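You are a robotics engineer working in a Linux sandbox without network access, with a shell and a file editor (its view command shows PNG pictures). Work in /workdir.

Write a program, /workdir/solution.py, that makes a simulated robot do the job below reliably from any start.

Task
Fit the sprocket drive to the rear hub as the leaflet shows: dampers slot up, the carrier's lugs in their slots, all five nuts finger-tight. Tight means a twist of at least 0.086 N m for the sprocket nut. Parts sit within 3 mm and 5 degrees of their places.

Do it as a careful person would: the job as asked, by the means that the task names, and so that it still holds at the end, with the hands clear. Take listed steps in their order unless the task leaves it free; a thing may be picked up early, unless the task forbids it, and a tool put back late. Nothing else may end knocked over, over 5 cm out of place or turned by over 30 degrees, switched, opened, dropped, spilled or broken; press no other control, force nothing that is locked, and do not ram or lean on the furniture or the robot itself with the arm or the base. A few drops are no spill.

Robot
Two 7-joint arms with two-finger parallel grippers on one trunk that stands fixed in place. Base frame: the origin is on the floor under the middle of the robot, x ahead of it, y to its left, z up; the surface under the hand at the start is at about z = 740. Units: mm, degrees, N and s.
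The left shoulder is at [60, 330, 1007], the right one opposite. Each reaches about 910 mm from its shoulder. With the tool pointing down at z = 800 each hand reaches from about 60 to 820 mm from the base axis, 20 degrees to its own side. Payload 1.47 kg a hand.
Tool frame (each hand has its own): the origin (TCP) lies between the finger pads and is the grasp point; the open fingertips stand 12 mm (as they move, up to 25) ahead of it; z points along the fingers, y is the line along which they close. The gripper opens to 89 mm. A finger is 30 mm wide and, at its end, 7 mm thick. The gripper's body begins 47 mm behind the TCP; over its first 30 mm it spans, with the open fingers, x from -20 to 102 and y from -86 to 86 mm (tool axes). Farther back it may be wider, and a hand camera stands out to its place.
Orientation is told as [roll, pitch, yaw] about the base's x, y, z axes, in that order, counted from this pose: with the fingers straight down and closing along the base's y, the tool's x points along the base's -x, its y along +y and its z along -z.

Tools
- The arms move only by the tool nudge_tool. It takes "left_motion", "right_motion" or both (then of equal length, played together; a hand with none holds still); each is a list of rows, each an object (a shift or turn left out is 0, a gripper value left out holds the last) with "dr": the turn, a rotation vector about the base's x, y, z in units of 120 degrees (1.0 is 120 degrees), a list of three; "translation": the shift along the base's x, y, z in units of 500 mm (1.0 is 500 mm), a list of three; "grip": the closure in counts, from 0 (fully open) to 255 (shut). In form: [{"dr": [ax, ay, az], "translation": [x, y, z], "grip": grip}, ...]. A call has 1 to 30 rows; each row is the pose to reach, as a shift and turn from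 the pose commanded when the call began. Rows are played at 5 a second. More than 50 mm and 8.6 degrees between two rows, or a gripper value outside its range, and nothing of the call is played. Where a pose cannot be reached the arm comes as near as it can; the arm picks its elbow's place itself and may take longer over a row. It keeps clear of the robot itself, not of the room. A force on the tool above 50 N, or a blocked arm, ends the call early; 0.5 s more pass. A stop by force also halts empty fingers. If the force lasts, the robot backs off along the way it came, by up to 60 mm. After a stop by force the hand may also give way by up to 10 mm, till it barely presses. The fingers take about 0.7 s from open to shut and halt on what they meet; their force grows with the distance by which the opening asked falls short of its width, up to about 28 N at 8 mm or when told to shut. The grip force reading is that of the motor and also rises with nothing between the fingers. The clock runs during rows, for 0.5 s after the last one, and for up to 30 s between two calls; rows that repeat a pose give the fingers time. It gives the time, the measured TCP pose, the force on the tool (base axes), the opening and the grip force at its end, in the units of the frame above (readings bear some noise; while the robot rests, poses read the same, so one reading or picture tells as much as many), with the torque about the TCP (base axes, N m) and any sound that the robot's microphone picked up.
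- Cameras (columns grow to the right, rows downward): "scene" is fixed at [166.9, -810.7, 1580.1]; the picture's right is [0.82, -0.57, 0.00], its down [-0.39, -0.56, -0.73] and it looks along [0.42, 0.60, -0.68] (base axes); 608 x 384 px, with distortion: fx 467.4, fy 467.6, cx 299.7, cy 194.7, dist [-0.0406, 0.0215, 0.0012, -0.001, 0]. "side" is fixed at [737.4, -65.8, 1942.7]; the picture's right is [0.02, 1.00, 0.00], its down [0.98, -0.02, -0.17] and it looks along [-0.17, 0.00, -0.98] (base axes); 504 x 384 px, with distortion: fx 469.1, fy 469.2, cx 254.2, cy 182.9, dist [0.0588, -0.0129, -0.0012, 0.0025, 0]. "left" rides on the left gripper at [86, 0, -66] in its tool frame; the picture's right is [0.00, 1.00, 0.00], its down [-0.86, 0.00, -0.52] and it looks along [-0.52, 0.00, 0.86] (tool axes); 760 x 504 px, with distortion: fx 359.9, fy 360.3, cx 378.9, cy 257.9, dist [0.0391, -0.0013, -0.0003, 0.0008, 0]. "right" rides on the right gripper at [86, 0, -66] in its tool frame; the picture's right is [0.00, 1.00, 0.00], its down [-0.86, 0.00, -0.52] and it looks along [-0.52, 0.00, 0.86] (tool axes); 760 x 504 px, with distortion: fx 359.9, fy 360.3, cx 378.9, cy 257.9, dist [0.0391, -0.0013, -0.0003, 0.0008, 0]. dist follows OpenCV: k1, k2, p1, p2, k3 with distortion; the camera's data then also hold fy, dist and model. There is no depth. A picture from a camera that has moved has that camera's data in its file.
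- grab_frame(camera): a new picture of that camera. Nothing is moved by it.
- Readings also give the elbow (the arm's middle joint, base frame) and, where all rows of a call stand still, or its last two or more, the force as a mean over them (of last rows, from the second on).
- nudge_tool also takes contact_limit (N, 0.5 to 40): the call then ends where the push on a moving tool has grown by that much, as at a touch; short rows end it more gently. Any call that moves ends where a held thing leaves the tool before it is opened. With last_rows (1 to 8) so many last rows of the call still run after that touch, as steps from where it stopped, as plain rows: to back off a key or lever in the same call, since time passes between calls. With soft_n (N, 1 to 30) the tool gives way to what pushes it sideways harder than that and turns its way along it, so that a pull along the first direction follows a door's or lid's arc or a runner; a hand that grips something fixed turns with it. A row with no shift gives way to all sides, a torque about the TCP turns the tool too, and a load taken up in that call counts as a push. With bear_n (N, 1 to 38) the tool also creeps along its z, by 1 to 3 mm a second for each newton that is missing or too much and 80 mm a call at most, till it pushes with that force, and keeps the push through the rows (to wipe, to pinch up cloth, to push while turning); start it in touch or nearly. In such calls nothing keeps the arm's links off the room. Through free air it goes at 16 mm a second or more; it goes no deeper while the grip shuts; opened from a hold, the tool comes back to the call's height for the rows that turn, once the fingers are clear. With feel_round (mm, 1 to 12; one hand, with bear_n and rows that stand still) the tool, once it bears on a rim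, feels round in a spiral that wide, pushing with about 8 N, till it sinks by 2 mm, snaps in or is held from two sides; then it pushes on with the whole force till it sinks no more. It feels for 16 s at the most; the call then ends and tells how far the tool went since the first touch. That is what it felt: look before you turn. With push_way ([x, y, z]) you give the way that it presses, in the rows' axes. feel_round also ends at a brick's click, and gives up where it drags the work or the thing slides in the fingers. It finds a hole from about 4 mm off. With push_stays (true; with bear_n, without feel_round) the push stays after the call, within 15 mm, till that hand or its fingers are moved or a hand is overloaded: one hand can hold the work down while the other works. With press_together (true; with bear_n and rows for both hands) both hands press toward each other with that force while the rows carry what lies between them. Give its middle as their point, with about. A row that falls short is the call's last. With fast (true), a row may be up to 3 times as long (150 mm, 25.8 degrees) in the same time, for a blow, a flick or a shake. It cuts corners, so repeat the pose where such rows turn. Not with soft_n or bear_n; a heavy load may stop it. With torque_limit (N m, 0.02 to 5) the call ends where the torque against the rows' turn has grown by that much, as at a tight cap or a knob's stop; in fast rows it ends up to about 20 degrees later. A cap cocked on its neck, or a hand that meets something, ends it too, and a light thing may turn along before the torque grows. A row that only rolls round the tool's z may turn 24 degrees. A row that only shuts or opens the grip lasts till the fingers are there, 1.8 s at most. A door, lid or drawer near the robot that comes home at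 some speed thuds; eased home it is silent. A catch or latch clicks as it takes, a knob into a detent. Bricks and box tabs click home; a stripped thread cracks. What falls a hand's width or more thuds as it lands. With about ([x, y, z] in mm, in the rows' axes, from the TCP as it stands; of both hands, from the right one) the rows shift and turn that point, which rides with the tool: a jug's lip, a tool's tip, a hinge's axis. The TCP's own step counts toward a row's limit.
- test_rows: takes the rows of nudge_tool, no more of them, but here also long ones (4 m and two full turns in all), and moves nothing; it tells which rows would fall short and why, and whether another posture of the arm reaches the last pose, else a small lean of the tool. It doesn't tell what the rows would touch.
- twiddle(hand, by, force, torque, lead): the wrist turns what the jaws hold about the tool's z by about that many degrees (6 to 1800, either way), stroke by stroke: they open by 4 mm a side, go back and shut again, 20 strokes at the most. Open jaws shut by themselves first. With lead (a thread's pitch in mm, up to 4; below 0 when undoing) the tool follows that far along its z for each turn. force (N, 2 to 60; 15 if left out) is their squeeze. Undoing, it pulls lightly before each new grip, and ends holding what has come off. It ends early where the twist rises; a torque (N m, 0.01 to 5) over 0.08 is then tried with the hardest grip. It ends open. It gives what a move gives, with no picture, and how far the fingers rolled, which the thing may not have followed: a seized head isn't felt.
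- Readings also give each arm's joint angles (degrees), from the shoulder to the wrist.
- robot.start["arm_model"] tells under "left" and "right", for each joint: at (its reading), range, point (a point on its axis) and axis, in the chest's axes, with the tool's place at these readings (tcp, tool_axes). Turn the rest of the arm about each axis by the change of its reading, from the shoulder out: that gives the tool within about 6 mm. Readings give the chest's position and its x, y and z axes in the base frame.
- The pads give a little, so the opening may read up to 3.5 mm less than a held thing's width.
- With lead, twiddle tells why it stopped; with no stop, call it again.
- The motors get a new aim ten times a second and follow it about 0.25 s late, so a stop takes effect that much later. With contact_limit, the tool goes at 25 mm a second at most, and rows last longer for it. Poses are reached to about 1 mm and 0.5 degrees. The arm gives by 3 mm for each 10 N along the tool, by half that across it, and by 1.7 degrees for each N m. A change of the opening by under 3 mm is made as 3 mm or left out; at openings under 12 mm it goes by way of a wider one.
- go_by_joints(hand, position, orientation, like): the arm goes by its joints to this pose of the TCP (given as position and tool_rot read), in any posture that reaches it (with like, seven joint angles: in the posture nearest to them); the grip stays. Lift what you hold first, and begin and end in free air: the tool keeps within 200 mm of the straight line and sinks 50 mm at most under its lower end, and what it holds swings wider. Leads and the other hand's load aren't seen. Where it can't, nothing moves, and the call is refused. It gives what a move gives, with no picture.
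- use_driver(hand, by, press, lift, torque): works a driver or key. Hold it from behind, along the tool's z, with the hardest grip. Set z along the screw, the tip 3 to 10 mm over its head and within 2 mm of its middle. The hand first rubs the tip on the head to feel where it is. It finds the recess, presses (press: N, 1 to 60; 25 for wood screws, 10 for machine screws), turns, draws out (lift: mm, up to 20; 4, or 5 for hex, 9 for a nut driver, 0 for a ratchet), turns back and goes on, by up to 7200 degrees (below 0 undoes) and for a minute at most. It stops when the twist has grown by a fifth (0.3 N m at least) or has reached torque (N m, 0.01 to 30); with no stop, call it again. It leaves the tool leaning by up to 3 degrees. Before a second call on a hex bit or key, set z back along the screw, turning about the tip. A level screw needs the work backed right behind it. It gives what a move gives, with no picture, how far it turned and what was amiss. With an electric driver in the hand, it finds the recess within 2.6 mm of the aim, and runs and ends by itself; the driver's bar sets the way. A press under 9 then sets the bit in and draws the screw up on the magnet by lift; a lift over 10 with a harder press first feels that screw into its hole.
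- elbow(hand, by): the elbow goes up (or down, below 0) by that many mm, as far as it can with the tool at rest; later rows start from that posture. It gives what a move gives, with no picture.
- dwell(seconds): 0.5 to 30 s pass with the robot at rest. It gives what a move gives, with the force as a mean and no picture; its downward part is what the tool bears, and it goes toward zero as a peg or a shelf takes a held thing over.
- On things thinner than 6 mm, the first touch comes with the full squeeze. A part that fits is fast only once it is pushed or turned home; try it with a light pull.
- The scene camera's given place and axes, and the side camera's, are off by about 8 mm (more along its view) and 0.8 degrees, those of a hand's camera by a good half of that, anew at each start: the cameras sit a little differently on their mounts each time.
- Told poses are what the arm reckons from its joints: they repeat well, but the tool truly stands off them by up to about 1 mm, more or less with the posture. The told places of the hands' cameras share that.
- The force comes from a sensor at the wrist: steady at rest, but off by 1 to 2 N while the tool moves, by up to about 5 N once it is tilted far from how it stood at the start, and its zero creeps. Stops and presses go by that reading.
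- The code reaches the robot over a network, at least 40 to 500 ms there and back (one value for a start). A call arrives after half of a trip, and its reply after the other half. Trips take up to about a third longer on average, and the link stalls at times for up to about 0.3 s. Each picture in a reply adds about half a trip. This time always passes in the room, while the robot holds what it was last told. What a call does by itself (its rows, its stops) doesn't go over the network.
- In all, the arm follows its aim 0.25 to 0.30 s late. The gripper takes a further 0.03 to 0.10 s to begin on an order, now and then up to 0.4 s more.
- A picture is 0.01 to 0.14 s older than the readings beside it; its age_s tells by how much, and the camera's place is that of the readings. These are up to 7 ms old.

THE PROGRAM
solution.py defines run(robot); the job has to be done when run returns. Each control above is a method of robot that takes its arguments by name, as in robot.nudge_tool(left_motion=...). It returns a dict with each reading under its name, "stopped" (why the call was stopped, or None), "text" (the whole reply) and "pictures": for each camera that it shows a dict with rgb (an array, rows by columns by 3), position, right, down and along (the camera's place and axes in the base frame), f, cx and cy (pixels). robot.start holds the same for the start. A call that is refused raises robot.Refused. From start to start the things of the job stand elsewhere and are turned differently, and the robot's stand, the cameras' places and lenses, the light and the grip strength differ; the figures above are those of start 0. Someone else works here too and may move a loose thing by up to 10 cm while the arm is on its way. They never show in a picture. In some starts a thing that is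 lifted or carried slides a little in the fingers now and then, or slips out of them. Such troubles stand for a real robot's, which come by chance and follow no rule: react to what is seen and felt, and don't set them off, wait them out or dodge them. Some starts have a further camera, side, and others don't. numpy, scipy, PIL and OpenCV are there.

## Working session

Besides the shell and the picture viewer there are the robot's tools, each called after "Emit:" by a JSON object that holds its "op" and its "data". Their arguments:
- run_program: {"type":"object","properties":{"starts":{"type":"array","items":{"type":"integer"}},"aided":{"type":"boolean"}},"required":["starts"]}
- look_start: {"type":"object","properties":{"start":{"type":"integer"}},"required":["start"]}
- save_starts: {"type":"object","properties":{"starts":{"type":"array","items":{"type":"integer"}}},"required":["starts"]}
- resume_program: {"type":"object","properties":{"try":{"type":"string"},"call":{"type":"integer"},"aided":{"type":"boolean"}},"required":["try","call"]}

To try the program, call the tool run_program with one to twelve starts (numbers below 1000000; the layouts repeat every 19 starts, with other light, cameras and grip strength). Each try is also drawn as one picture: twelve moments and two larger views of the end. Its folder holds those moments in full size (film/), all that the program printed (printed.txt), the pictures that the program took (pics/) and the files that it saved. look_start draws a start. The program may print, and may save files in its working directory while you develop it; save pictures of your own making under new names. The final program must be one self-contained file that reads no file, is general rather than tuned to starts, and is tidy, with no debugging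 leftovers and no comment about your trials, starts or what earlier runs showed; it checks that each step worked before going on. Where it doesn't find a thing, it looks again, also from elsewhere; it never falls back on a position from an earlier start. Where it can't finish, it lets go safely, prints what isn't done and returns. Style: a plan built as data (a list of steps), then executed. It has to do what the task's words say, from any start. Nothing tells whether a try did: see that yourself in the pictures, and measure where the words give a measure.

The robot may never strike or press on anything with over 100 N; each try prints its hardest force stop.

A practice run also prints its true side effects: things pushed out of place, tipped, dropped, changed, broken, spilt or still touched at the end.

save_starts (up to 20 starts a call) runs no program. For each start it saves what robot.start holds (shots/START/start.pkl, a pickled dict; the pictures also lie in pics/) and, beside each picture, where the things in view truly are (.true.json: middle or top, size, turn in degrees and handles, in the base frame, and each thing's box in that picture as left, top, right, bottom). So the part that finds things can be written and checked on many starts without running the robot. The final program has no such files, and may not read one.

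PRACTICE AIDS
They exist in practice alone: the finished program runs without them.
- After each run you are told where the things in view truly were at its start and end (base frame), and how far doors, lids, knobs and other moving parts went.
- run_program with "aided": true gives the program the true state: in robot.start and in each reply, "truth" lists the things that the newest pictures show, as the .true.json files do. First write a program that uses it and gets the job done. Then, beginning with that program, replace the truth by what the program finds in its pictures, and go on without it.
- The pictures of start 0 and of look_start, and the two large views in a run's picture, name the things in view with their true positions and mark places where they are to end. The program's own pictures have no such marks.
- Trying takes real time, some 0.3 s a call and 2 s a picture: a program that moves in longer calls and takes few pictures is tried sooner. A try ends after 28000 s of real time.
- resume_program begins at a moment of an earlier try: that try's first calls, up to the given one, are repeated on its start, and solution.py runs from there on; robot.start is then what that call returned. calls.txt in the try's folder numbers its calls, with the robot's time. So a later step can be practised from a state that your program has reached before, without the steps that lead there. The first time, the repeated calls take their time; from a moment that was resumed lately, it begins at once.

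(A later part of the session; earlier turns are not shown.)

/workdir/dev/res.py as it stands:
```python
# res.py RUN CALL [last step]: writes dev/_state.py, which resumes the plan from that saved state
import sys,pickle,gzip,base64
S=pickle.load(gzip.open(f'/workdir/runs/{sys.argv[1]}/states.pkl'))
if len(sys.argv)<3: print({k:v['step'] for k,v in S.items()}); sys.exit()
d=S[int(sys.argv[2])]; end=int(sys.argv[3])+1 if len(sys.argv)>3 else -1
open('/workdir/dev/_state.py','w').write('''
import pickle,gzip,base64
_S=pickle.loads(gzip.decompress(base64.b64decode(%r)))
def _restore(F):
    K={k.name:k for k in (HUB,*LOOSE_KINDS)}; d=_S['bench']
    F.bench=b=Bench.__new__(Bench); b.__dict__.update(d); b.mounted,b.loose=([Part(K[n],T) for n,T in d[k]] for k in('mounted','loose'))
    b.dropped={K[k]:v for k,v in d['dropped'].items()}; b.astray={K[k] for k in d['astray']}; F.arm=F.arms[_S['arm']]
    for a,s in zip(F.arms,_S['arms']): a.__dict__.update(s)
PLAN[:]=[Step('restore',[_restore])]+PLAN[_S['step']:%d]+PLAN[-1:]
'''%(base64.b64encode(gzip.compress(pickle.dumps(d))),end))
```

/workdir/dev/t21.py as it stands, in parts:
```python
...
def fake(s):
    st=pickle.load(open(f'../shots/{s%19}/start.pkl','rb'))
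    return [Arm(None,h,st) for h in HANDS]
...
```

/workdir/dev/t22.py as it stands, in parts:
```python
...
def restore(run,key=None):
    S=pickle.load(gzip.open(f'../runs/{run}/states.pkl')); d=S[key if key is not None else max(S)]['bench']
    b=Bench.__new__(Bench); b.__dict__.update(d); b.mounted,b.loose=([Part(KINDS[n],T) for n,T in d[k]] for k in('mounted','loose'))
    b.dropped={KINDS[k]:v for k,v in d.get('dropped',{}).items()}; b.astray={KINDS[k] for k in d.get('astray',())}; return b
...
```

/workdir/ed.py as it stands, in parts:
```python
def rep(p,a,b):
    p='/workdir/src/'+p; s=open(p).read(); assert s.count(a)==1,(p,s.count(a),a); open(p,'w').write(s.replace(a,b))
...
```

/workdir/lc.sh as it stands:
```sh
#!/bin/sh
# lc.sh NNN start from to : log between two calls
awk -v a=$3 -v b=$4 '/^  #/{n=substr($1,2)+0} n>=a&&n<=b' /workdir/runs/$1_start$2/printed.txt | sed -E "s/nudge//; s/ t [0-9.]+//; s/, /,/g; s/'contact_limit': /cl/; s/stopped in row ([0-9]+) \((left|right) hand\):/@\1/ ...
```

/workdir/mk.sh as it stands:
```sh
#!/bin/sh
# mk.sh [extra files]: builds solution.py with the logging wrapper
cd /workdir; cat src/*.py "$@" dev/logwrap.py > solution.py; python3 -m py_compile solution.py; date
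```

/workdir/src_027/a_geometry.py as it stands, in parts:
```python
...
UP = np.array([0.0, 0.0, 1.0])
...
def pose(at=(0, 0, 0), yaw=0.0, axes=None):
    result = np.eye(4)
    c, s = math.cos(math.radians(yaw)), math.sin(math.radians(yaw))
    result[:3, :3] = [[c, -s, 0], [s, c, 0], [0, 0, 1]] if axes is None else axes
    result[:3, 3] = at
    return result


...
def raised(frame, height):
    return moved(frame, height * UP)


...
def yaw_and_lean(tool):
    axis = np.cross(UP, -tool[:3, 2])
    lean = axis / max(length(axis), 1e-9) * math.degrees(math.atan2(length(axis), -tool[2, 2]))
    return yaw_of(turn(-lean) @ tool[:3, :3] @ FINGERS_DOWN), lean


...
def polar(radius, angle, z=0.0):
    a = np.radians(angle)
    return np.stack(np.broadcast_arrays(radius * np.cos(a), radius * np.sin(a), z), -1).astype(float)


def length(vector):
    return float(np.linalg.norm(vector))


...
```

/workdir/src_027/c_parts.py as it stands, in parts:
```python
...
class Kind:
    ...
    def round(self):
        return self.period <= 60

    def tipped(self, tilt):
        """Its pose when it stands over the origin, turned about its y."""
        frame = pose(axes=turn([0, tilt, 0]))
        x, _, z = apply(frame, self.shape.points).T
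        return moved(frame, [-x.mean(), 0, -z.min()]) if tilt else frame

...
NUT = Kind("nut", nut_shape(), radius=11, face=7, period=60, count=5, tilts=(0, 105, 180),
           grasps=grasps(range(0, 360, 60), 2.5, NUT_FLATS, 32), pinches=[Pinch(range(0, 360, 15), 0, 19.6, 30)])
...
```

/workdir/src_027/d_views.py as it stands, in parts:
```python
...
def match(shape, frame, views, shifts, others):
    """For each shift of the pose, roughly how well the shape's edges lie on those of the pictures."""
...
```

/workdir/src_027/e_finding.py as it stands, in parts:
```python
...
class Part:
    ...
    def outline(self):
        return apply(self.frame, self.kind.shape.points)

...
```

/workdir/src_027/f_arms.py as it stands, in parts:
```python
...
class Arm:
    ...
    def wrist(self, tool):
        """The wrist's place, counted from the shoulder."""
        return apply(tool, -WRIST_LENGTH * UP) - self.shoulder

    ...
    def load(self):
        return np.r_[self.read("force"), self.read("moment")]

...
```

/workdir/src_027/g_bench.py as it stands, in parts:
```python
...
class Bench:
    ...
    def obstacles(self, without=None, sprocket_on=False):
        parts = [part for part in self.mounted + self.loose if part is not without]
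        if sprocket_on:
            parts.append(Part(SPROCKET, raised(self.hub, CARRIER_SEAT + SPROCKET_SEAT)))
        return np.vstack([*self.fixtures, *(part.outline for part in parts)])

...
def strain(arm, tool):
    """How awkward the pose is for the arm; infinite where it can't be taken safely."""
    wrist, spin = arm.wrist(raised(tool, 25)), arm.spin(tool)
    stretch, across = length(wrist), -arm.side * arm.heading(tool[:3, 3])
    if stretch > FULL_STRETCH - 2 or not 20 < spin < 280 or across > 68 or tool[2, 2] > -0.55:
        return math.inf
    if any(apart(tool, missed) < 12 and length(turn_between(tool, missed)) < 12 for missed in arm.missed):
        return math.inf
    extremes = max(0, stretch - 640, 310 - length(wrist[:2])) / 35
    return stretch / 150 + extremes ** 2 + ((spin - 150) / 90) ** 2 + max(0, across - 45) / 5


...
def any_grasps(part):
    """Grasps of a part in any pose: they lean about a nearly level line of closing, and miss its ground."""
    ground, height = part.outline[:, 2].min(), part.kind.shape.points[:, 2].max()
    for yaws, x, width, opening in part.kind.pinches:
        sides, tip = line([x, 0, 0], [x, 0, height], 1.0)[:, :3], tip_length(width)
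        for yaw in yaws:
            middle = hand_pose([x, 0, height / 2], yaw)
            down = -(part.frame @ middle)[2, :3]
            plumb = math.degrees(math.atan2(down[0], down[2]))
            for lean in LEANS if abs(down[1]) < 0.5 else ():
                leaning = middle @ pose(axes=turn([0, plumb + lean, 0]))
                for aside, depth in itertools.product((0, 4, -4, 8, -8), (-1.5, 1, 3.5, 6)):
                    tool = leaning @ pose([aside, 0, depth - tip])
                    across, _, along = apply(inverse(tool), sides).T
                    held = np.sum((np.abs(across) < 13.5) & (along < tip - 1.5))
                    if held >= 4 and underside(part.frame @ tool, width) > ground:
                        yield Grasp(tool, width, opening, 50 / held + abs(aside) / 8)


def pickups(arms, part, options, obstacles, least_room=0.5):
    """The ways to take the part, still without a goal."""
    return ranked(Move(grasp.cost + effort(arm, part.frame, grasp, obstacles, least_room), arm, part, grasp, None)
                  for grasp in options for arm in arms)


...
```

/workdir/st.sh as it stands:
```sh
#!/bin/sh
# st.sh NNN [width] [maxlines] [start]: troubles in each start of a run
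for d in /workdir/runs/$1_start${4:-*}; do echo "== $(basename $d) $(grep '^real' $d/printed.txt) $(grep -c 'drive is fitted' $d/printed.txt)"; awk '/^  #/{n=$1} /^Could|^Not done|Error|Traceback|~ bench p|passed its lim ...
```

```bash
cd /workdir && cat dev/load.py dev/t22.py dev/t21.py; cat ed.py; ls dev
```

```text
import glob,pickle,os
exec(''.join(open(f).read() for f in sorted(glob.glob('/workdir/src/*.py'))))
DOWN_=np.diag([-1.,1,-1])
def mkview(p,mounts,hand=None):
    h=hand or p.get('hand'); st=p['state']
    tool=pose(st[h+'_position'],axes=Rotation.from_euler('xyz',st[h+'_tool_rot'],degrees=True).as_matrix()@DOWN_)
    v=View(p,mounts[h],tool,st[h+'_opening']); v.hand=h; v.rgb=p['rgb']; return v
def draw(v,shape,T,others=(),sc=2,pad=20,gamma=.7,size=None):
    e=visible_edges(v,shape,T,others)
    if len(e.pixels)==0: return np.zeros((size or 100,size or 100,3),np.uint8)
    c=(e.pixels.min(0)+e.pixels.max(0))/2; half=(np.ptp(e.pixels,axis=0).max()/2+pad)
    if size: sc=size/2/half
    n=size or int(2*half*sc)
    M=np.array([[sc,0,n/2-c[0]*sc],[0,sc,n/2-c[1]*sc]])
    im=cv2.warpAffine(((v.rgb[:,:,::-1]/255.)**gamma*255).astype(np.uint8),M,(n,n),flags=cv2.INTER_CUBIC)
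    for q in e.pixels@M[:,:2].T+M[:,2]: cv2.circle(im,(int(q[0]*8),int(q[1]*8)),7,(0,0,255),-1,cv2.LINE_AA,3)
    return im[::-1,::-1].copy()
def sheet(ims,cols,name='/workdir/v/a.png'):
    ims=list(ims)
    while len(ims)%cols: ims.append(ims[0]*0)
    cv2.imwrite(name,np.vstack([np.hstack(ims[i:i+cols]) for i in range(0,len(ims),cols)]))
def dimfit(shape,Ts,groups,mounts,free,reaches,fitdims=True,fitmount=True,names=None,fixz=(0,),verbose=True):
    """groups: list of view lists, one for each pose in Ts"""
    lab=np.concatenate([np.full(len(c),i) for i,c in enumerate(shape.curves)]); nc=len(shape.curves)
    tang=np.vstack(shape.curves)[:,3:]; keys=list(mounts); nT=len(Ts); nm=len(keys)
    for it,reach in enumerate(reaches):
        last=it==len(reaches)-1
        J=[];r=[];w=[];vi=[];L=[]
        for k,(T,views) in enumerate(zip(Ts,groups)):
          for v in views:
            e=visible_edges(v,shape,T); off,s=find_edges(v,e,reach); g=pixel_gradients(v,e)
            j=np.zeros((len(off),6*nT+6*nm+2*nc)); j[:,6*k:6*k+3]=g; j[:,6*k+3:6*k+6]=np.radians(np.cross(e.points-T[:3,3],g))
            C=v.camera; m=6*nT+6*[i for i,a in enumerate(keys) if mounts[a] is v.mount][0]
            j[:,m:m+3]=-g@C[:3,:3]; j[:,m+3:m+6]=-np.radians(np.cross(e.points-C[:3,3],g))@C[:3,:3]
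            ok=np.flatnonzero(e.index<len(lab)); l=lab[e.index[ok]]
            out=np.cross(tang[e.index[ok]],UP)@T[:3,:3].T
            j[ok,6*nT+6*nm+2*l]=(g[ok]*out).sum(1); j[ok,6*nT+6*nm+2*l+1]=g[ok]@T[:3,2]
            ll=np.full(len(off),-1); ll[ok]=l
            J.append(j);r.append(off);w.append(s);vi.append(np.full(len(off),len(vi)));L.append(ll)
        J=np.vstack(J);r=np.concatenate(r);w=np.concatenate(w);vi=np.concatenate(vi);L=np.concatenate(L)
        sig=np.r_[np.tile(free,nT),np.tile([.6,.6,.6,.07,.07,.07],nm)*fitmount,np.full(2*nc,2. if (last and fitdims) else 0)]+1e-5
        for i in fixz: sig[6*nT+6*nm+2*i+1]=1e-5
        x=np.zeros(len(sig)); x0=x.copy()
        if fitmount: x0[6*nT:6*nT+6*nm]=-np.concatenate([np.r_[mounts[a][:3,3],turn_between(np.eye(4),mounts[a])] for a in keys])
        for _ in range(8):
            W=w/(1+((r-J@x)/max(.5,reach/4))**2)**2
            x=np.linalg.solve(J.T@(J*W[:,None])+np.diag(1/sig**2),J.T@(W*r)+x0/sig**2)
        for k in range(nT): Ts[k]=moved(Ts[k],x[6*k:6*k+3],x[6*k+3:6*k+6])
        for i,a in enumerate(keys):
            m=6*nT+6*i; mounts[a][:]=mounts[a]@pose(x[m:m+3],axes=turn(x[m+3:m+6]))
    res=r-J@x
    if verbose:
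        for T in Ts: print('pose',T[:3,3].round(2),round(yaw_of(T),2),'tilt',round(tilt_of(T),2))
        for a in keys: print(a,mounts[a][:3,3].round(2),turn_between(np.eye(4),mounts[a]).round(2))
        print('median res',[round(float(np.median(abs(res[(vi==i)&(w>.5)]))),2) for i in range(vi.max()+1)])
        if fitdims:
            for i in range(nc): print(i,names[i] if names else '', 'out,dz',x[6*nT+6*nm+2*i:][:2].round(2),'n',(L==i).sum(),'good',round(float(((abs(res)<.8)*w)[L==i].mean()),2) if (L==i).any() else 0)
    return Ts

def scan(views,T,shape,rs,zs,a0=0,a1=360,rep=(0,),centre=(0,0,0)):
    """edge strength of circles over (r,z)"""
    out=np.zeros((len(zs),len(rs)))
    ang=np.concatenate([np.linspace(a0,a1,90//len(rep),endpoint=False)+k for k in rep])
    for v in views:
        g=np.log(v.smooth+15)
        for i,z in enumerate(zs):
            P=polar(rs[:,None],ang[None],z)+centre; uv=v.project(apply(T,P)); t=v.project(apply(T,P+polar(.5,ang+90)))-uv
            n=t[...,::-1]*[1,-1]; n/=np.linalg.norm(n,axis=-1,keepdims=True)
            d=np.linalg.norm(sample(g,uv+.6*n)-sample(g,uv-.6*n),axis=-1)*v.shows(uv)
            out[i]+=(d/(d+.15)).mean(1)
    return out/len(views)
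def peaks(o,rs,zs,n=12):
    m=(ndimage.maximum_filter(o,9)==o); ii=np.argwhere(m); ii=ii[np.argsort(-o[m])][:n]
    print([(round(float(rs[j]),2),round(float(zs[i]),2),round(float(o[i,j]),2)) for i,j in ii])
def heat(o,rs,zs,sc=3):
    im=cv2.applyColorMap((o/o.max()*255).astype(np.uint8),cv2.COLORMAP_TURBO); im=cv2.resize(im,None,fx=sc,fy=sc,interpolation=0)
    for j in np.flatnonzero(abs(wrap(rs,10))<1e-6): im[::4,j*sc+sc//2]=255
    for i in np.flatnonzero(abs(wrap(zs,10))<1e-6): im[i*sc+sc//2,::4]=255
    return im[::-1]
np.set_printoptions(suppress=True,linewidth=200)
_s,_c=.5165,math.sqrt(1-.5165**2)
NOM=pose([86.5,0,-65.5],axes=np.array([[0,1,0],[-_c,0,-_s],[-_s,0,_c]]).T)
def newmounts(): return {h:NOM.copy() for h in HANDS}
def mdev(m):
    d=inverse(NOM)@m; return np.r_[d[:3,3],turn_between(np.eye(4),d)]
def paramfit(items,Ts,free,mounts,D,fit,reaches,msig=(2,2,3,.2,.2,.2),show=True):
    """items: (builder(D,view), pose key or None (tool), view, others(view), weight)"""
    tk=list(Ts); nT=len(tk); nm=len(mounts); N=6*nT+6*nm+len(fit)
    for reach in reaches:
        J=[];r=[];w=[];vi=[]
        for build,key,v,others,wt in items:
            S=build(D,v); T=v.tool if key is None else Ts[key]
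            e=visible_edges(v,S,T,others(v) if others else ())
            if len(e.index)<3: continue
            off,s=find_edges(v,e,reach); g=pixel_gradients(v,e); j=np.zeros((len(off),N))
            if key is not None:
                k=tk.index(key); j[:,6*k:6*k+3]=g; j[:,6*k+3:6*k+6]=np.radians(np.cross(e.points-T[:3,3],g))
            C=v.camera; m=6*nT+6*[i for i,a in enumerate(mounts) if a is v.mount][0]
            j[:,m:m+3]=-g@C[:3,:3]; j[:,m+3:m+6]=-np.radians(np.cross(e.points-C[:3,3],g))@C[:3,:3]
            eye=apply(inverse(T),C[:3,3]); E0=S.edges(eye)
            for i,n in enumerate(fit):
                if not n.startswith(build.__name__[0]): continue
                for eps in (1e-3,-1e-3):
                    E1=build({**D,n:D[n]+eps},v).edges(eye)
                    if len(E1)==len(E0): break
                j[:,6*nT+6*nm+i]=(((E1-E0)[e.index,:3]@T[:3,:3].T)*g).sum(1)/eps
            J.append(j);r.append(off);w.append(s*wt);vi.append(np.full(len(off),len(vi)))
        J=np.vstack(J);r=np.concatenate(r);w=np.concatenate(w);vi=np.concatenate(vi)
        sig=np.r_[np.ravel([free[k] for k in tk]),np.tile(msig,nm),np.full(len(fit),1.)]+1e-5
        x=np.zeros(N); x0=x.copy(); x0[6*nT:6*nT+6*nm]=-np.concatenate([mdev(a) for a in mounts])*(msig[0]>0)
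        for _ in range(8):
            W=w/(1+((r-J@x)/max(.7,reach/3))**2)**2
            x=np.linalg.solve(J.T@(J*W[:,None])+np.diag(1/sig**2),J.T@(W*r)+x0/sig**2)
        for k,n in enumerate(tk): Ts[n]=moved(Ts[n],x[6*k:6*k+3],x[6*k+3:6*k+6])
        for i,a in enumerate(mounts):
            m=6*nT+6*i; a[:]=a@pose(x[m:m+3],axes=turn(x[m+3:m+6]))
        for i,n in enumerate(fit): D[n]+=x[6*nT+6*nm+i]
    res=r-J@x
    if show:
        for n,T in Ts.items(): print(n,T[:3,3].round(2),round(yaw_of(T),2),'tilt',round(tilt_of(T),2))
        for a in mounts: print('mount',mdev(a).round(2))
        print('res',[round(float(np.median(abs(res[(vi==i)]))),2) for i in range(vi.max()+1)])
        print({n:round(float(D[n]),2) for n in fit})
def loadrun(run):
    d=sorted(glob.glob(f'/workdir/runs/{run}'+('' if run.endswith('/') else '*')))[0]
    P=pickle.load(open(d+'/meta.pkl','rb'))
    fs=sorted(f for f in glob.glob(d+'/pics/*.png') if not os.path.basename(f).startswith('000_'))
    fs.sort(key=lambda f:int(os.path.basename(f).split('_')[0])); fs=fs[len(fs)-len(P):]
    class Lazy(dict):
        def __missing__(s,k):
            if k!='rgb': raise KeyError(k)
            im=cv2.imread(s['file'])[:,:,::-1].copy(); assert int(im.astype(int).sum())==s['sum'],s['file']; return im
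    return [Lazy(p,file=f) for p,f in zip(P,fs)]
def runviews(run):
    """lazy views of a logged run with its calibrated mounts; also the saved states"""
    import gzip
    P=loadrun(run+'/'); S=pickle.load(gzip.open(f'/workdir/runs/{run}/states.pkl')); A=S[max(S)]['arms']; M={h:a['mount'] for h,a in zip(HANDS,A)}
    def get(i):
        v=mkview(P[i],M); v.tool[:3,3]+=A[HANDS.index(v.hand)]['bias']; v.truth=P[i]['truth']; return v
    return get,S,P
KINDS={k.name:k for k in (HUB,*LOOSE_KINDS)}
# planner on tumbled parts
from t21 import *
import gzip
def restore(run,key=None):
    S=pickle.load(gzip.open(f'../runs/{run}/states.pkl')); d=S[key if key is not None else max(S)]['bench']
    b=Bench.__new__(Bench); b.__dict__.update(d); b.mounted,b.loose=([Part(KINDS[n],T) for n,T in d[k]] for k in('mounted','loose'))
    b.dropped={KINDS[k]:v for k,v in d.get('dropped',{}).items()}; b.astray={KINDS[k] for k in d.get('astray',())}; return b
if __name__=='__main__':
  run=sys.argv[1]; arms=fake(int(run[9:])); rng=np.random.default_rng(int(run[9:]))
  for K,tilt,key in [(DAMPER,180,8),(DAMPER,90,8),(DAMPER,-90,8),(DAMPER,0,8),(COLLAR,90,20),(COLLAR,0,20),(NUT,105,19),(NUT,180,19),(NUT,0,19)]:
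    out=f'{K.name} {tilt}:'
    for trial in range(4):
        b=restore(run,key); H=b.hub
        seats=[H@pose(yaw=36+y)@pose([47.5,0,-22]) for y in FIFTHS[:2]] if K is DAMPER else any_turn(raised(H,25))
        while True:
            r=[140,160,220,300][trial]; T=pose(H[:3,3]*[1,1,0]+polar(r,rng.uniform(0,360),740),rng.uniform(0,360))@K.tipped(tilt); p=Part(K,T)
            if T[0,3]>260 and T[0,3]<H[0,3]+150 and not len(within(b.obstacles(),T,K.radius)): break
        b.loose.append(p); t0=time.time()
        out+=f" | r{r}"
        for n in range(6):
            if direct_moves(arms,p,seats,b.obstacles(p),4): out+=' ok'; break
            m=next(relay_moves(arms,p,seats,b),None)
            if not m: out+=f' NONE{(p.frame[:2,3]-H[:2,3]).round()}'; break
            out+=f" {m.arm.name[0]}{tilt_of(m.goal):.0f}"
            y=m.goal[:3,1]; t=min(K.tilts,key=lambda t:length(K.tipped(t)[2,:3]-m.goal[2,:3]))
            p.frame=pose([*m.goal[:2,3],740],math.degrees(math.atan2(y[1],y[0]))-90)@K.tipped(t)
    print(out,flush=True)
# Bench() on the first survey of logged runs, against the saved truth; then the planner
from load import *
import sys,time,json
def fake(s):
    st=pickle.load(open(f'../shots/{s%19}/start.pkl','rb'))
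    return [Arm(None,h,st) for h in HANDS]
def ds(m):
    if m is None: return 'NONE'
    T=m.part.frame@m.grasp.tool
    return f"{m.arm.name[0]}{m.cost:.0f}"+(f"st{length(m.arm.wrist(T)):.0f}" if length(m.arm.wrist(T))>680 else "")+(f"lean{length(yaw_and_lean(T)[1]):.0f}" if T[2,2]>-.999 else '')
def first(run):
    P=loadrun(run+'/')[:12]; M=newmounts(); V=[mkview(p,M) for p in P]
    for h in HANDS: mount_roughly([v for v in V if v.hand==h][1:5])
    return V,list({(t['name'],tuple(t['centre'])):t for p in P for t in p['truth'] or []}.values())
if __name__=='__main__':
  for run in sys.argv[1:]:
    s=int(run[9:]); V,th=first(run); arms=fake(s); t0=time.time()
    hub=find(HUB,blobs(V,HUB),V,[],1)
    if not hub: print(run,'NO HUB'); continue
    b=Bench(hub[0].frame,V); t1=time.time()
    out=f"{s} hub {hub[0].fit:.2f} "+''.join(str(len(b.lying(k))) for k in LOOSE_KINDS)
    for p in b.loose:
        if th and min(length(p.frame[:2,3]-t['centre'][:2]) for t in th if t['name'].endswith(p.kind.name))>5: out+=f' FALSE({p.kind.name}{p.frame[:2,3].round()} {p.fit:.2f})'
    H=b.hub
    S={DAMPER:[H@pose(yaw=36+y)@pose([47.5,0,-22]) for y in FIFTHS],CARRIER:[H@pose([0,0,-16],36+y) for y in FIFTHS],SPROCKET:[H@pose([0,0,25],36+y) for y in FIFTHS],NUT:any_turn(raised(H,20)),COLLAR:any_turn(raised(H,25))}
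    for p in b.lying(COLLAR)+b.lying(NUT):
        later=b.obstacles(p,True)
        if apart(p.frame,H)<220 and not direct_moves(arms,p,S[NUT],later[later[:,2]>785],10):
            m=next(relay_moves(arms,p,S[NUT],b),None); out+=f" [early {p.kind.name} r{apart(p.frame,H):.0f} {ds(m)}]"
            if m: p.frame=m.goal
    for k in S:
        out+=' '+k.name[:3]+':'
        for p in b.lying(k):
            m=direct_moves(arms,p,S[k],b.obstacles(p),10) or direct_moves(arms,p,S[k],b.obstacles(p),4)
            if m:
                m=m[0]; out+=' '+ds(m) if m.cost>14 else '.'
                if k is DAMPER: S[k]=[x for x in S[k] if x is not m.goal]
            else: m=next(relay_moves(arms,p,S[k],b),None); out+=f" RELAY({ds(m)} {m.goal[:2,3] if m else p.frame[:2,3].round()})"
            b.lift(p)
            if k.big: b.mounted.append(Part(k,raised(S[k][0],-17*(k is SPROCKET))))
    print(out,f"{t1-t0:.0f}s {time.time()-t1:.0f}s",flush=True)
def rep(p,a,b):
    p='/workdir/src/'+p; s=open(p).read(); assert s.count(a)==1,(p,s.count(a),a); open(p,'w').write(s.replace(a,b))
def fn(p,name,new):
    """replace def name (function or method) by new text"""
    import ast
    p='/workdir/src/'+p; s=open(p).read(); L=s.split('\n')
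    ns=[n for n in ast.walk(ast.parse(s)) if isinstance(n,(ast.FunctionDef,ast.ClassDef)) and n.name==name]; assert len(ns)==1,(name,len(ns)); n=ns[0]
    a=min([n.lineno]+[d.lineno for d in n.decorator_list])-1
    L[a:n.end_lineno+(0 if new else 1 if n.col_offset else 2)]=new.strip('\n').split('\n') if new else []
    open(p,'w').write('\n'.join(L))
_state.py
a.py
base0.py
base1.py
cam0.py
crop.py
crops.py
e1.py
e2.py
e3.py
e4.py
e5.py
e6.py
e7.py
e8.py
e9.py
ex.py
inject.py
inject2.py
lay.py
load.py
logwrap.py
m4.pkl
models.py
mont.py
near.py
nutturn.py
pics.py
q0.py
q1.py
q2.py
res.py
slips.py
stat.py
t1.py
t10.py
t11.py
t12.py
t13.py
t14.py
t15.py
t16.py
t17.py
t18.py
t19.py
t2.py
t20.py
t21.py
t22.py
t23.py
t24.py
t3.py
t4.py
t5.py
t6.py
t7.py
t8.py
t9.py
zs.py
```

```bash
cd /workdir; ./st.sh 027 170 14 136; ./st.sh 027 170 14 137; python3 dev/res.py 027_start136; python3 dev/res.py 027_start137; cat dev/slips.py; python3 dev/slips.py 027; cat dev/pics.py
```

```text
== 027_start136 real 2214 sim 1985.5 0
#226   #226 l passed its limit at 50
#427 ! the nut got away.
#436 p70 new [(nut,[576,-169,740],0,.75)]
#442 p73 => (nut,[577,-169,740],0,.81)
#453 ! the nut got away.
#462 p78 new [(nut,[454,-307,740],0,.77)]
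#468 p81 => (nut,[454,-307,740],0,.8)
#519 ! no nut lay where a hand can take it.
#548 ! no nut lay where a hand can take it.
#577 ! no nut lay where a hand can take it.
#606 ! no nut lay where a hand can take it.
#635 ! no nut lay where a hand can take it.
#664 ! no nut lay where a hand can take it.
#693 ! no nut lay where a hand can take it.
== 027_start137 real 2367 sim 1977.9 0
#221 p34 new [(damper,[346,574,740],0,.68)]
#299 ! the sprocket got away.
#404 ! no sprocket lay where a hand can take it.
#453 ! no sprocket lay where a hand can take it.
#502 ! no sprocket lay where a hand can take it.
#551 ! no sprocket lay where a hand can take it.
#600 ! no sprocket lay where a hand can take it.
#649 ! no sprocket lay where a hand can take it.
#698 ! no sprocket lay where a hand can take it.
#747 ! no sprocket lay where a hand can take it.
#796 ! no sprocket lay where a hand can take it.
#799 Not done: lower the sprocket over the studs; screw on nut 1; screw on nut 2; screw on nut 3; screw on nut 4; screw on nut 5; tighten nut 1; tighten nut 2; tighten nu
{0: 0, 51: 1, 69: 2, 109: 3, 148: 4, 188: 5, 228: 6, 284: 7, 312: 8, 348: 9, 372: 10, 394: 11, 416: 12, 430: 12, 456: 12, 491: 13, 522: 13, 551: 13, 580: 13, 609: 13, 638: 13, 667: 13, 696: 13, 725: 13, 754: 13}
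{0: 0, 52: 2, 91: 3, 131: 4, 171: 5, 208: 6, 260: 7, 286: 8, 302: 8, 407: 8, 456: 8, 505: 8, 554: 8, 603: 8, 652: 8, 701: 8, 750: 8}
import glob,re,sys,math
for r in sys.argv[1:]:
  for f in sorted(glob.glob(f'/workdir/runs/{r}_*/printed.txt')):
    g=None; kind=''; out=[]
    for l in open(f):
        m=re.match(r"  ~ take \['(\w+)'",l)
        if m: kind=m[1]
        m=re.match(r"  #(\d+) (\w) nudge.* t ([\d.]+) (\[.*?\]) .* o ([\d.]+) ([\d.]+) j",l)
        if not m: continue
        t,p,o,ff=float(m[3]),eval(m[4]),float(m[5]),float(m[6])
        if o>10 and ff>15: g=g or (t,p)
        else:
            if g and o<5: out.append(f"{kind} dz{p[2]-g[1][2]:.0f} d{math.dist(p[:2],g[1][:2]):.0f}")
            g=None
    if out: print(f.split('/')[3],'; '.join(out))
027_start136 nut dz150 d222; nut dz54 d118
027_start137 sprocket dz158 d175
027_start141 nut dz28 d53; sprocket dz71 d100; nut dz68 d138; nut dz74 d322; collar dz109 d41
027_start143 nut dz29 d129; carrier dz49 d22; nut dz67 d84
from load import *
import sys
# pics.py run scale cols idx...
P=loadrun(sys.argv[1]); sc=float(sys.argv[2]); ims=[]
for i in map(int,sys.argv[4:]):
    im=P[i]['rgb'][:,:,::-1]
    im=im[::-1,::-1] if P[i]['hand'] in HANDS else cv2.resize(im,(760,504))
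    im=cv2.resize(((im/255.)**.7*255).astype(np.uint8),None,fx=sc,fy=sc,interpolation=cv2.INTER_AREA); cv2.putText(im,f"{i} {P[i]['tag']}",(5,20),0,.6,(0,255,255),2); ims.append(im)
sheet(ims,int(sys.argv[3]))
```

```bash
cd /workdir && ./lc.sh 027 137 296 312 | cut -c1-200; echo; ./lc.sh 027 136 422 430 | cut -c1-200; grep -n "pic " runs/027_start137/printed.txt | awk -F'#' '{print $2}' | awk '$1>299 && $1<405' | tr '\n' ';'
```

```text
 #296 r {cl6} [462.1,-180.9,780.0] -139.8 F [0.4,-0.2,-0.1] o 50.8 0.0 j 16 
 #297 r [462.0,-181.6,780.3] -139.8 F [-0.5,-1.0,0.3] o 37.2 27.7 j 16 
 #298 r [461.9,-181.4,795.5] -139.7 F [-0.1,0.0,-4.5] o 37.2 27.7 j 14 
 #299 r [404.7,-16.1,937.8] -72.1 F [-0.2,0.0,-0.7] o 0.0 22.6 j -35 @18 the held thing left the tool
Could not lower the sprocket over the studs: the sprocket got away.
STEP [] free the hand call 299
 #300 r [404.6,-16.6,967.3] -72.1 F [-0.1,-0.4,-0.3] o 0.0 22.3 j -37 
 #301 r [399.2,-561.0,1100.3] -180.0 F [0.0,-0.3,-0.2] o 0.0 22.5 j 4 
 #302 r go_by {'position': [400.0,-560.0,1100.0],'orientation': [0,0,180],'like': [-85,45,70,115,-45,70,0]} [399.9,-560.2,1100.1] -180.0 F [0.1,0.0,-0.4] o 0.0 22.3 j 4 
STEP [8] lower the sprocket over the studs call 302
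 #303 r [382.5,31.0,1026.9] -29.5 F [0.2,-0.5,-0.2] o 88.9 0.1 j -72 
 #304 pic 45 right
 #305 r [488.3,50.4,1026.8] -129.5 F [0.2,-0.2,-0.5] o 88.9 0.1 j 8 
 #306 pic 46 right
 #307 r [493.2,-53.2,1026.8] 135.5 F [0.1,-0.5,-0.2] o 88.9 0.1 j 83 
 #308 pic 47 right
 #309 r [400.7,-557.9,1099.9] 179.9 F [0.5,-0.1,0.0] o 88.9 0.1 j -34 
 #310 r go_by {'position': [400.0,-560.0,1100.0],'orientation': [0,0,180],'like': [-85,45,70,115,-45,70,0]} [399.8,-560.0,1100.3] 179.8 F [0.1,-0.2,-0.2] o 88.9 0.0 j -36 
 #311 l [359.9,589.6,1100.6] -179.9 F [-0.2,-0.5,0.3] o 88.4 0.1 j -43 
 #312 pic 48 left

 #422 r [457.6,-309.6,802.0] -116.5 F [-0.8,-0.9,-0.4] o 32.8 0.0 j -59 
 #423 pic 67 right
 ~ take ['nut'] p67 [457.4,-310.0,740.0] 122.0 d [-0.8,0.4,-0.0,-0.0,0.0,-1.4] fit 0.86
 #424 r {cl6} [457.6,-310.0,767.2] -118.1 F [-1.1,-0.7,-0.5] o 32.8 0.1 j -55 
 #425 r [457.4,-310.1,767.3] -118.1 F [-1.2,-0.8,-0.3] o 17.2 28.7 j -55 
 #426 r [457.1,-310.4,781.7] -118.0 F [-1.2,-0.8,-0.7] o 17.2 28.0 j -56 
 #427 r [598.4,-138.1,916.9] -116.7 F [-0.9,-0.8,-0.4] o 0.0 23.0 j -38 heard: thud | @14 the held thing left the tool
Could not screw on nut 4: the nut got away.
STEP [] free the hand call 427
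 #428 r [598.4,-138.0,947.2] -116.7 F [-1.2,-0.9,-0.7] o 0.0 22.6 j -38 
 #429 r [399.1,-560.6,1100.3] -180.0 F [-1.1,-0.9,-0.4] o 0.0 22.6 j -32 
 #430 r go_by {'position': [400.0,-560.0,1100.0],'orientation': [0,0,180],'like': [-85,45,70,115,-45,70,0]} [400.0,-559.5,1100.1] 180.0 F [-1.1,-0.9,-0.6] o 0.0 22.2 j -36 
STEP [12] screw on nut 4 call 430
304 pic 45 right;306 pic 46 right;308 pic 47 right;312 pic 48 left;314 pic 49 left;316 pic 50 left;318 pic 51 left;320 pic 52 left;322 pic 53 left;326 pic 54 right;328 pic 55 right;330 pic 56 right;332 pic 57 right;334 pic 58 right;336 pic 59 right;338 pic 60 right;340 pic 61 right;342 pic 62 right;344 pic 63 right;350 pic 64 left;352 pic 65 left;354 pic 66 left;356 pic 67 left;360 pic 68 left;362 pic 69 left;364 pic 70 left;366 pic 71 left;368 pic 72 left;370 pic 73 left;374 pic 74 right;376 pic 75 right;378 pic 76 right;380 pic 77 right;382 pic 78 right;384 pic 79 right;386 pic 80 right;388 pic 81 right;390 pic 82 right;392 pic 83 right;398 pic 84 left;400 pic 85 left;402 pic 86 left;404 pic 87 left;
```

```bash
cd /workdir/dev && python3 pics.py 027_start137/ 0.6 3 45 46 47 64 65 66 && ls ../runs/027_start137/film
```

```text
00_0s.png
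01_69s.png
02_116s.png
03_183s.png
04_279s.png
05_384s.png
06_603s.png
07_818s.png
08_1106s.png
09_1396s.png
10_1629s.png
11_1978s.png
```

View /workdir/v/a.png

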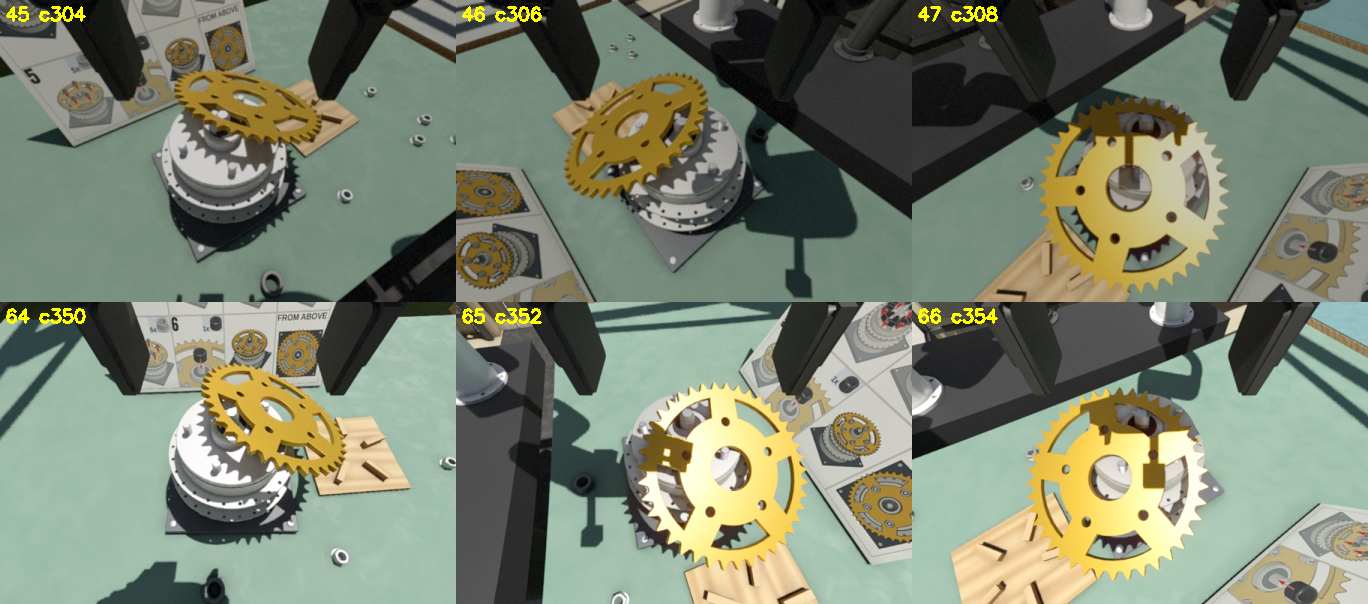

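```bash
cd /workdir/dev && cat > t25.py <<'E'
# coverage: small parts beside the hub -> is there any pickup?
from t22 import *
from multiprocessing import Pool
def key_of(run,step):
    S=pickle.load(gzip.open(f'../runs/{run}/states.pkl')); return min(k for k,v in S.items() if v['step']==step)
def job(a):
    run,kn=a; K=KINDS[kn]; s=int(run[9:]); arms=fake(s); rng=np.random.default_rng(s); out=[]
    b=restore(run,key_of(run,{'damper':4,'nut':11,'collar':19}[kn])); H=b.hub; O=b.obstacles()
    while len(out)<16:
        r=rng.uniform(95,175); d=polar(r,rng.uniform(0,360)); tilt=K.tilts[rng.integers(len(K.tilts))] if rng.random()<(.6 if K is not NUT else .2) else 0
        p=Part(K,pose(H[:3,3]*[1,1,0]+d+740*UP,rng.uniform(0,360))@K.tipped(tilt)); q=p.outline-H[:3,3]
        if np.abs(d).max()<95: p.frame=raised(p.frame,12)
        elif np.abs(q[:,:2]).max(1).min()<97: continue
        if KDTree(O).query(p.outline)[0].min()<2 and np.abs(d).max()>=95: continue
        if p.outline[:,2].max()>783 and np.hypot(*q[:,:2].T).min()<94: continue
        m=pickups(arms,p,any_grasps(p),O)
        out.append((kn,s,r,tilt,bool(m),round(length(yaw_and_lean(p.frame@m[0].grasp.tool)[1])) if m else -1,math.degrees(math.atan2(d[1],d[0]))))
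    return out
if __name__=='__main__':
    runs=[f'027_start{s}' for s in (133,138,140,141,143,144,146,148,149,151)]
    t0=time.time(); R=sum(Pool(os.cpu_count()).map(job,[(r,k) for k in sys.argv[1:] for r in runs]),[])
    for k in sys.argv[1:]:
        print(k,' '.join(f"r{a}:{sum(x[4] for x in R if x[0]==k and a<=x[2]<a+20)}/{sum(1 for x in R if x[0]==k and a<=x[2]<a+20)}" for a in (95,115,135,155)))
    print(round(time.time()-t0),'s'); pickle.dump(R,open('/tmp/cov.pkl','wb'))
E
nproc; OMP_NUM_THREADS=1 timeout 560 python3 t25.py nut damper collar; python3 -c "
import pickle; s=pickle.load(open('/workdir/shots/0/start.pkl','rb')); m=s['arm_model']['right']; print([ (j['range']) for j in (m['joints'] if 'joints' in m else m)])"
```

```text
2
nut r95:1/29 r115:14/45 r135:42/49 r155:36/37
damper r95:16/27 r115:23/26 r135:42/52 r155:46/55
collar r95:13/26 r115:36/42 r135:46/48 r155:41/44
344 sTraceback (most recent call last):
  File "<string>", line 2, in <module>
    import pickle; s=pickle.load(open('/workdir/shots/0/start.pkl','rb')); m=s['arm_model']['right']; print([ (j['range']) for j in (m['joints'] if 'joints' in m else m)])
                                                                                                               ~^^^^^^^^^
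TypeError: string indices must be integers, not 'str'
```

```bash
cd /workdir/dev && python3 -c "
import pickle,numpy as np; s=pickle.load(open('/workdir/shots/0/start.pkl','rb')); m=s['arm_model']['right']; print(m.keys()); print(np.round(m['range']))
R=pickle.load(open('/tmp/cov.pkl','rb'))
for k in ('damper','collar','nut'):
  print(k,' '.join(f'{x[1]}:r{x[2]:.0f},t{x[3]},a{x[6]:.0f}' for x in R if x[0]==k and not x[4] and x[2]>(122 if k=='nut' else 115)))
"; cat > t26.py <<'E'
# j7 against spin, from logs
import glob,re,math,numpy as np
D=[]
for f in glob.glob('/workdir/runs/02[17]_*/printed.txt'):
    for l in open(f):
        m=re.match(r"  #(\d+) (\w) nudge.* t [\d.]+ (\[.*?\]) (\[.*?\]) .* j (-?\d+)",l)
        if m and int(m[1])>8:
            p,r=eval(m[3]),eval(m[4]); sd=1 if m[2]=='l' else -1
            if abs(r[0])+abs(r[1])>2: continue
            h=math.degrees(math.atan2(p[1]-330*sd,p[0]-60)); sp=(sd*(r[2]-h)+20)%360-20
            D.append((sp,int(m[5])-sp+180,math.hypot(p[0]-60,p[1]-330*sd)))
D=np.array(D)
for a in range(20,300,40):
    q=D[(D[:,0]>=a)&(D[:,0]<a+40)]
    if len(q): print(a,len(q),np.percentile(q[:,1],[0,10,50,90,100]).round())
E
python3 t26.py
```

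```text
dict_keys(['at', 'range', 'point', 'axis', 'slides', 'tcp', 'tool_axes'])
[[-175.  175.]
 [-116.  118.]
 [-175.  175.]
 [  -3.  181.]
 [-175.  175.]
 [ -95.  178.]
 [-175.  175.]]
damper 133:r154,t90,a98 133:r155,t90,a-14 133:r172,t90,a3 138:r141,t90,a-77 138:r169,t0,a-84 138:r166,t-90,a-104 140:r164,t0,a54 141:r154,t90,a-1 141:r140,t-90,a-3 141:r150,t90,a-166 141:r164,t0,a7 141:r117,t0,a-3 141:r138,t90,a1 143:r155,t90,a114 144:r152,t-90,a-80 149:r156,t0,a116 149:r150,t180,a96 149:r132,t180,a95 149:r153,t0,a-59 151:r129,t0,a67 151:r165,t0,a49 151:r162,t0,a54
collar 138:r155,t0,a-68 140:r116,t0,a-17 140:r128,t90,a-23 140:r123,t0,a-22 140:r118,t90,a-2 141:r154,t90,a-1 141:r140,t0,a-3 141:r164,t0,a7 143:r128,t90,a-8 144:r127,t90,a160 144:r172,t90,a-5
nut 138:r141,t0,a-77 138:r127,t0,a-13 138:r139,t0,a-68 138:r159,t0,a-66 140:r128,t0,a-23 140:r141,t0,a126 141:r154,t105,a-1 141:r149,t0,a1 141:r138,t0,a10 143:r128,t0,a-8 143:r138,t0,a-38 143:r128,t0,a22 143:r131,t0,a5 144:r130,t0,a31 144:r132,t0,a146 144:r134,t0,a-119 146:r132,t0,a-62 146:r132,t0,a15 146:r128,t0,a14 148:r126,t0,a-20 149:r123,t0,a76 151:r133,t0,a12 151:r123,t0,a8 151:r133,t0,a-64 151:r132,t0,a111
20 269 [-13.  -8.   4.  40.  54.]
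60 1213 [-22.  -4.   6.  33.  57.]
100 2174 [-39.  -8.   4.  31.  51.]
140 3439 [-33.  -8.   4.  21.  58.]
180 1063 [-33. -19.   2.  23.  46.]
220 917 [-41. -21.   1.  17.  57.]
260 189 [-32.  -4.   0.  14.  26.]
```

```bash
cd /workdir && cat > e.py <<'E'
from ed import *
rep('g_bench.py','not 20 < spin < 280','not 15 < spin < 330')
rep('g_bench.py','extremes = max(0, stretch - 640, 310 - length(wrist[:2])) / 35','extremes = max(0, stretch - 640, 310 - length(wrist[:2]), 2 * (spin - 270)) / 35')
rep('g_bench.py','itertools.product((0, 4, -4, 8, -8), (-1.5, 1, 3.5, 6))','itertools.product((0, 4, -4, 8, -8, 11.5, -11.5), (-1.5, 0, 1.5, 3.5, 6))')
E
python3 e.py; cd dev; OMP_NUM_THREADS=1 timeout 570 python3 t25.py nut; python3 -c "
import pickle,collections
R=pickle.load(open('/tmp/cov.pkl','rb'))
print(' '.join(f'{x[1]}:r{x[2]:.0f},t{x[3]},a{x[6]:.0f}' for x in R if not x[4] and x[2]>112)); print(sorted(collections.Counter(x[5] for x in R).items()))"
```

```text
nut r95:9/29 r115:35/45 r135:44/49 r155:36/37
273 s
138:r141,t0,a-77 138:r139,t0,a-68 138:r159,t0,a-66 140:r116,t0,a-17 140:r128,t0,a-23 140:r117,t0,a-5 140:r113,t0,a-3 141:r154,t105,a-1 141:r149,t0,a1 141:r138,t0,a10 143:r128,t0,a-8 143:r128,t0,a22 144:r130,t0,a31 146:r117,t0,a-5 148:r122,t0,a26 149:r121,t0,a-16 149:r113,t0,a105 151:r119,t0,a-21
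[(-1, 36), (0, 29), (4, 9), (6, 17), (9, 9), (14, 11), (22, 7), (30, 13), (37, 27), (45, 2)]
```

```bash
cd /workdir; cat dev/inject2.py; python3 dev/res.py 027_start136 522 13 && ./mk.sh dev/_state.py
```

```text
# dev only: lets parts fall during carries, and probes the finished nuts' tightness
_rng=np.random.default_rng(); _n=[0]
_DM=_rng.random()<.45
INJECT={'damper':.5} if _DM else {'nut':.25,'collar':.5,'carrier':.35,'sprocket':.25}; MOST=3
_go0=Arm.go
def _go(s,*goals,step=40.,opening=None):
    if _sys._getframe(1).f_code.co_name=='carry' and goals[-1][2,3]>870 and _n[0]<MOST and _rng.random()<INJECT.get(s.held.kind.name,0):
        _n[0]+=1; way=s.way(goals,step); k=int(len(way)*_rng.uniform(.45,1.05))
        s.play(way[:max(0,k-2)]); s.check_hold(); s.play(way[max(0,k-2):k+1] or way[-1:],s.grasp.width+12); s.play([s.aim]*3); s.grip(0)
        print('  ~ bench p INJECT',s.held.kind.name,k,len(way),_r((s.tool@s.held.frame)[:3,3],0)); s.check_hold(); goals=goals[-1:]
    return _go0(s,*goals,step=step,opening=opening)
Arm.go=_go
def _probe(s,n):
    nut=s.bench.on_hub(NUT)[n]
    def true():
        T=[t for t in _L.pics[-1]['truth'] or [] if 'nut' in str(t.get('name',t))]
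        return min(T,key=lambda t:length(np.array(t['centre'][:2])-nut.frame[:2,3]))['yaw'] if T else None
    s.measure(nut,s.views_of_carrier()); a=true()
    arm,tool=s.approach(nut,[g._replace(opening=28) for g in NUT.grasps],16)
    arm.touch(tool,limit=5,step=4); m0=arm.load()[5]; arm.grip(0); arm.play([arm.aim]*3); y0=yaw_and_lean(arm.tool)[0]; out=[(0,round(arm.load()[5]-m0,3))]
    for _ in range(24):
        g=moved(arm.aim,rotation=[0,0,-.5]); arm.play([g]*3); m=arm.load()[5]-m0
        out.append((round(wrap(yaw_and_lean(arm.tool)[0]-y0),1),round(m,3)))
        if abs(m)>.11: break
    arm.let_go(28); s.views_of(s.bench.hub,(150,)); b=true()
    print('PROBE',n,[(float(x),float(y)) for x,y in out],'before',a,'after',b)
PLAN[:]=PLAN[:7]+PLAN[-1:] if _DM else PLAN[:-1]+[Step('probe',[_probe],(n,)) for n in range(5)]+PLAN[-1:]
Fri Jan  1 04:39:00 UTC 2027
```

Emit:
{"op": "resume_program", "data": {"try": "027_start136", "call": 522}}

```text
start 136: the program ran to its end; ended at 1967 s after 185 calls; force stops 1, the hardest at 50 N; side effects: none; picture: runs/028_start136/film.png
truly, at the start (base frame, mm): rubber damper middle [638.0, 282.0, 751.0], turned 86.0 degrees; rubber damper middle [728.0, 397.0, 751.0], turned 125.0 degrees; rubber damper middle [463.0, 214.0, 751.0], turned 46.0 degrees; rubber damper middle [563.0, 290.0, 751.0], turned -180.0 degrees; rubber damper middle [490.0, 90.0, 751.0], turned 17.0 degrees; sprocket carrier middle [658.0, 164.0, 760.0], turned 87.0 degrees; rear sprocket middle [647.0, -313.0, 761.0], turned -87.0 degrees; axle collar middle [749.0, -64.0, 748.0], turned -21.0 degrees; sprocket nut middle [457.0, -310.0, 746.0], turned -88.0 degrees; sprocket nut middle [395.0, -21.0, 746.0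], turned -116.0 degrees; sprocket nut middle [746.0, -172.0, 746.0], turned -60.0 degrees; sprocket nut middle [409.0, -359.0, 746.0], turned -180.0 degrees; sprocket nut middle [439.0, -169.0, 746.0], turned 92.0 degrees
truly, at the end (base frame, mm): rubber damper middle [627.0, -12.0, 844.0], turned 54.0 degrees; rubber damper middle [645.0, -64.0, 844.0], turned -17.0 degrees; rubber damper middle [572.0, -12.0, 844.0], turned 127.0 degrees; rubber damper middle [555.0, -65.0, 844.0], turned -162.0 degrees; rubber damper middle [601.0, -98.0, 844.0], turned -90.0 degrees; sprocket carrier middle [600.0, -50.0, 860.0], turned 55.0 degrees; rear sprocket middle [601.0, -49.0, 866.0], turned -89.0 degrees; axle collar middle [430.0, -240.0, 748.0], turned 40.0 degrees; sprocket nut middle [576.0, -170.0, 746.0], turned -87.0 degrees; sprocket nut middle [548.0, -34.0, 875.0], turned -160.0 degrees; sprocket nut middle [568.0, -95.0, 875.0], turned 76.0 degrees; sprocket nut middle [633.0, -94.0, 875.0], turned 117.0 degrees; sprocket nut middle [652.0, -32.0, 875.0], turned 13.0 degrees
```

```bash
cd /workdir && ./lc.sh 028 136 0 14 | cut -c1-230 | head -30; grep -c "test " runs/028_start136/printed.txt; ./st.sh 028 200 8
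```

```text
STEP [0] restore call 0
STEP [1] screw on nut 5 call 0
 #2 r [578.2,-175.1,985.1] 110.1 F [-1.2,-1.7,-0.6] o 88.9 0.0 j 96 
 #3 pic 0 right
 ~ move right nut [576.0,-169.0,740.0] tilt 0 lean 30 w 19.6 -> [430.0,-420.0,740.0] tilt 0 lean 30 cost 22
 #5 r [576.7,-171.2,985.8] [0.1,-30.1,100.9] F [-1.0,-1.6,-0.7] o 29.9 0.0 j 84 
 #6 r {cl8} [577.9,-172.8,889.5] [0.1,-30.1,100.8] F [-1.8,-3.2,0.5] o 29.6 0.0 j 81 @22 touch
Could not screw on nut 5: the right hand fell short of its goal.
STEP [] free the hand call 6
 #7 r [577.1,-171.3,920.3] [0.1,-30.1,100.9] F [-1.0,-1.7,-0.9] o 29.9 0.0 j 81 
 #8 r [398.0,-558.6,1100.2] -179.7 F [-0.6,-1.5,-0.5] o 29.9 0.1 j -40 
 #9 r go_by {'position': [400.0,-560.0,1100.0],'orientation': [0,0,180],'like': [-85,45,70,115,-45,70,0]} [400.3,-560.0,1099.9] -179.8 F [-0.7,-1.4,-0.5] o 29.9 0.1 j -37 
STEP [1] screw on nut 5 call 9
 #11 r [575.5,-170.7,984.8] 85.8 F [-0.8,-1.7,-0.4] o 88.4 0.1 j 121 
 #12 pic 1 right
 ~ move right nut [577.0,-169.0,740.0] tilt 0 lean 30 w 19.6 -> [430.0,-420.0,740.0] tilt 0 lean 30 cost 22
 #14 r [576.0,-170.5,984.9] [0.3,-30.1,76.7] F [-0.7,-1.6,-0.6] o 30.4 0.0 j 97 
0
== 028_start136 real 393 sim 1967.1 0
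#6 ! the right hand fell short of its goal.
#15 ! the right hand fell short of its goal.
#24 ! the right hand fell short of its goal.
#33 ! the right hand fell short of its goal.
#42 ! the right hand fell short of its goal.
#71 ! no nut lay where a hand can take it.
#105 ! no nut lay where a hand can take it.
#139 ! no nut lay where a hand can take it.
```

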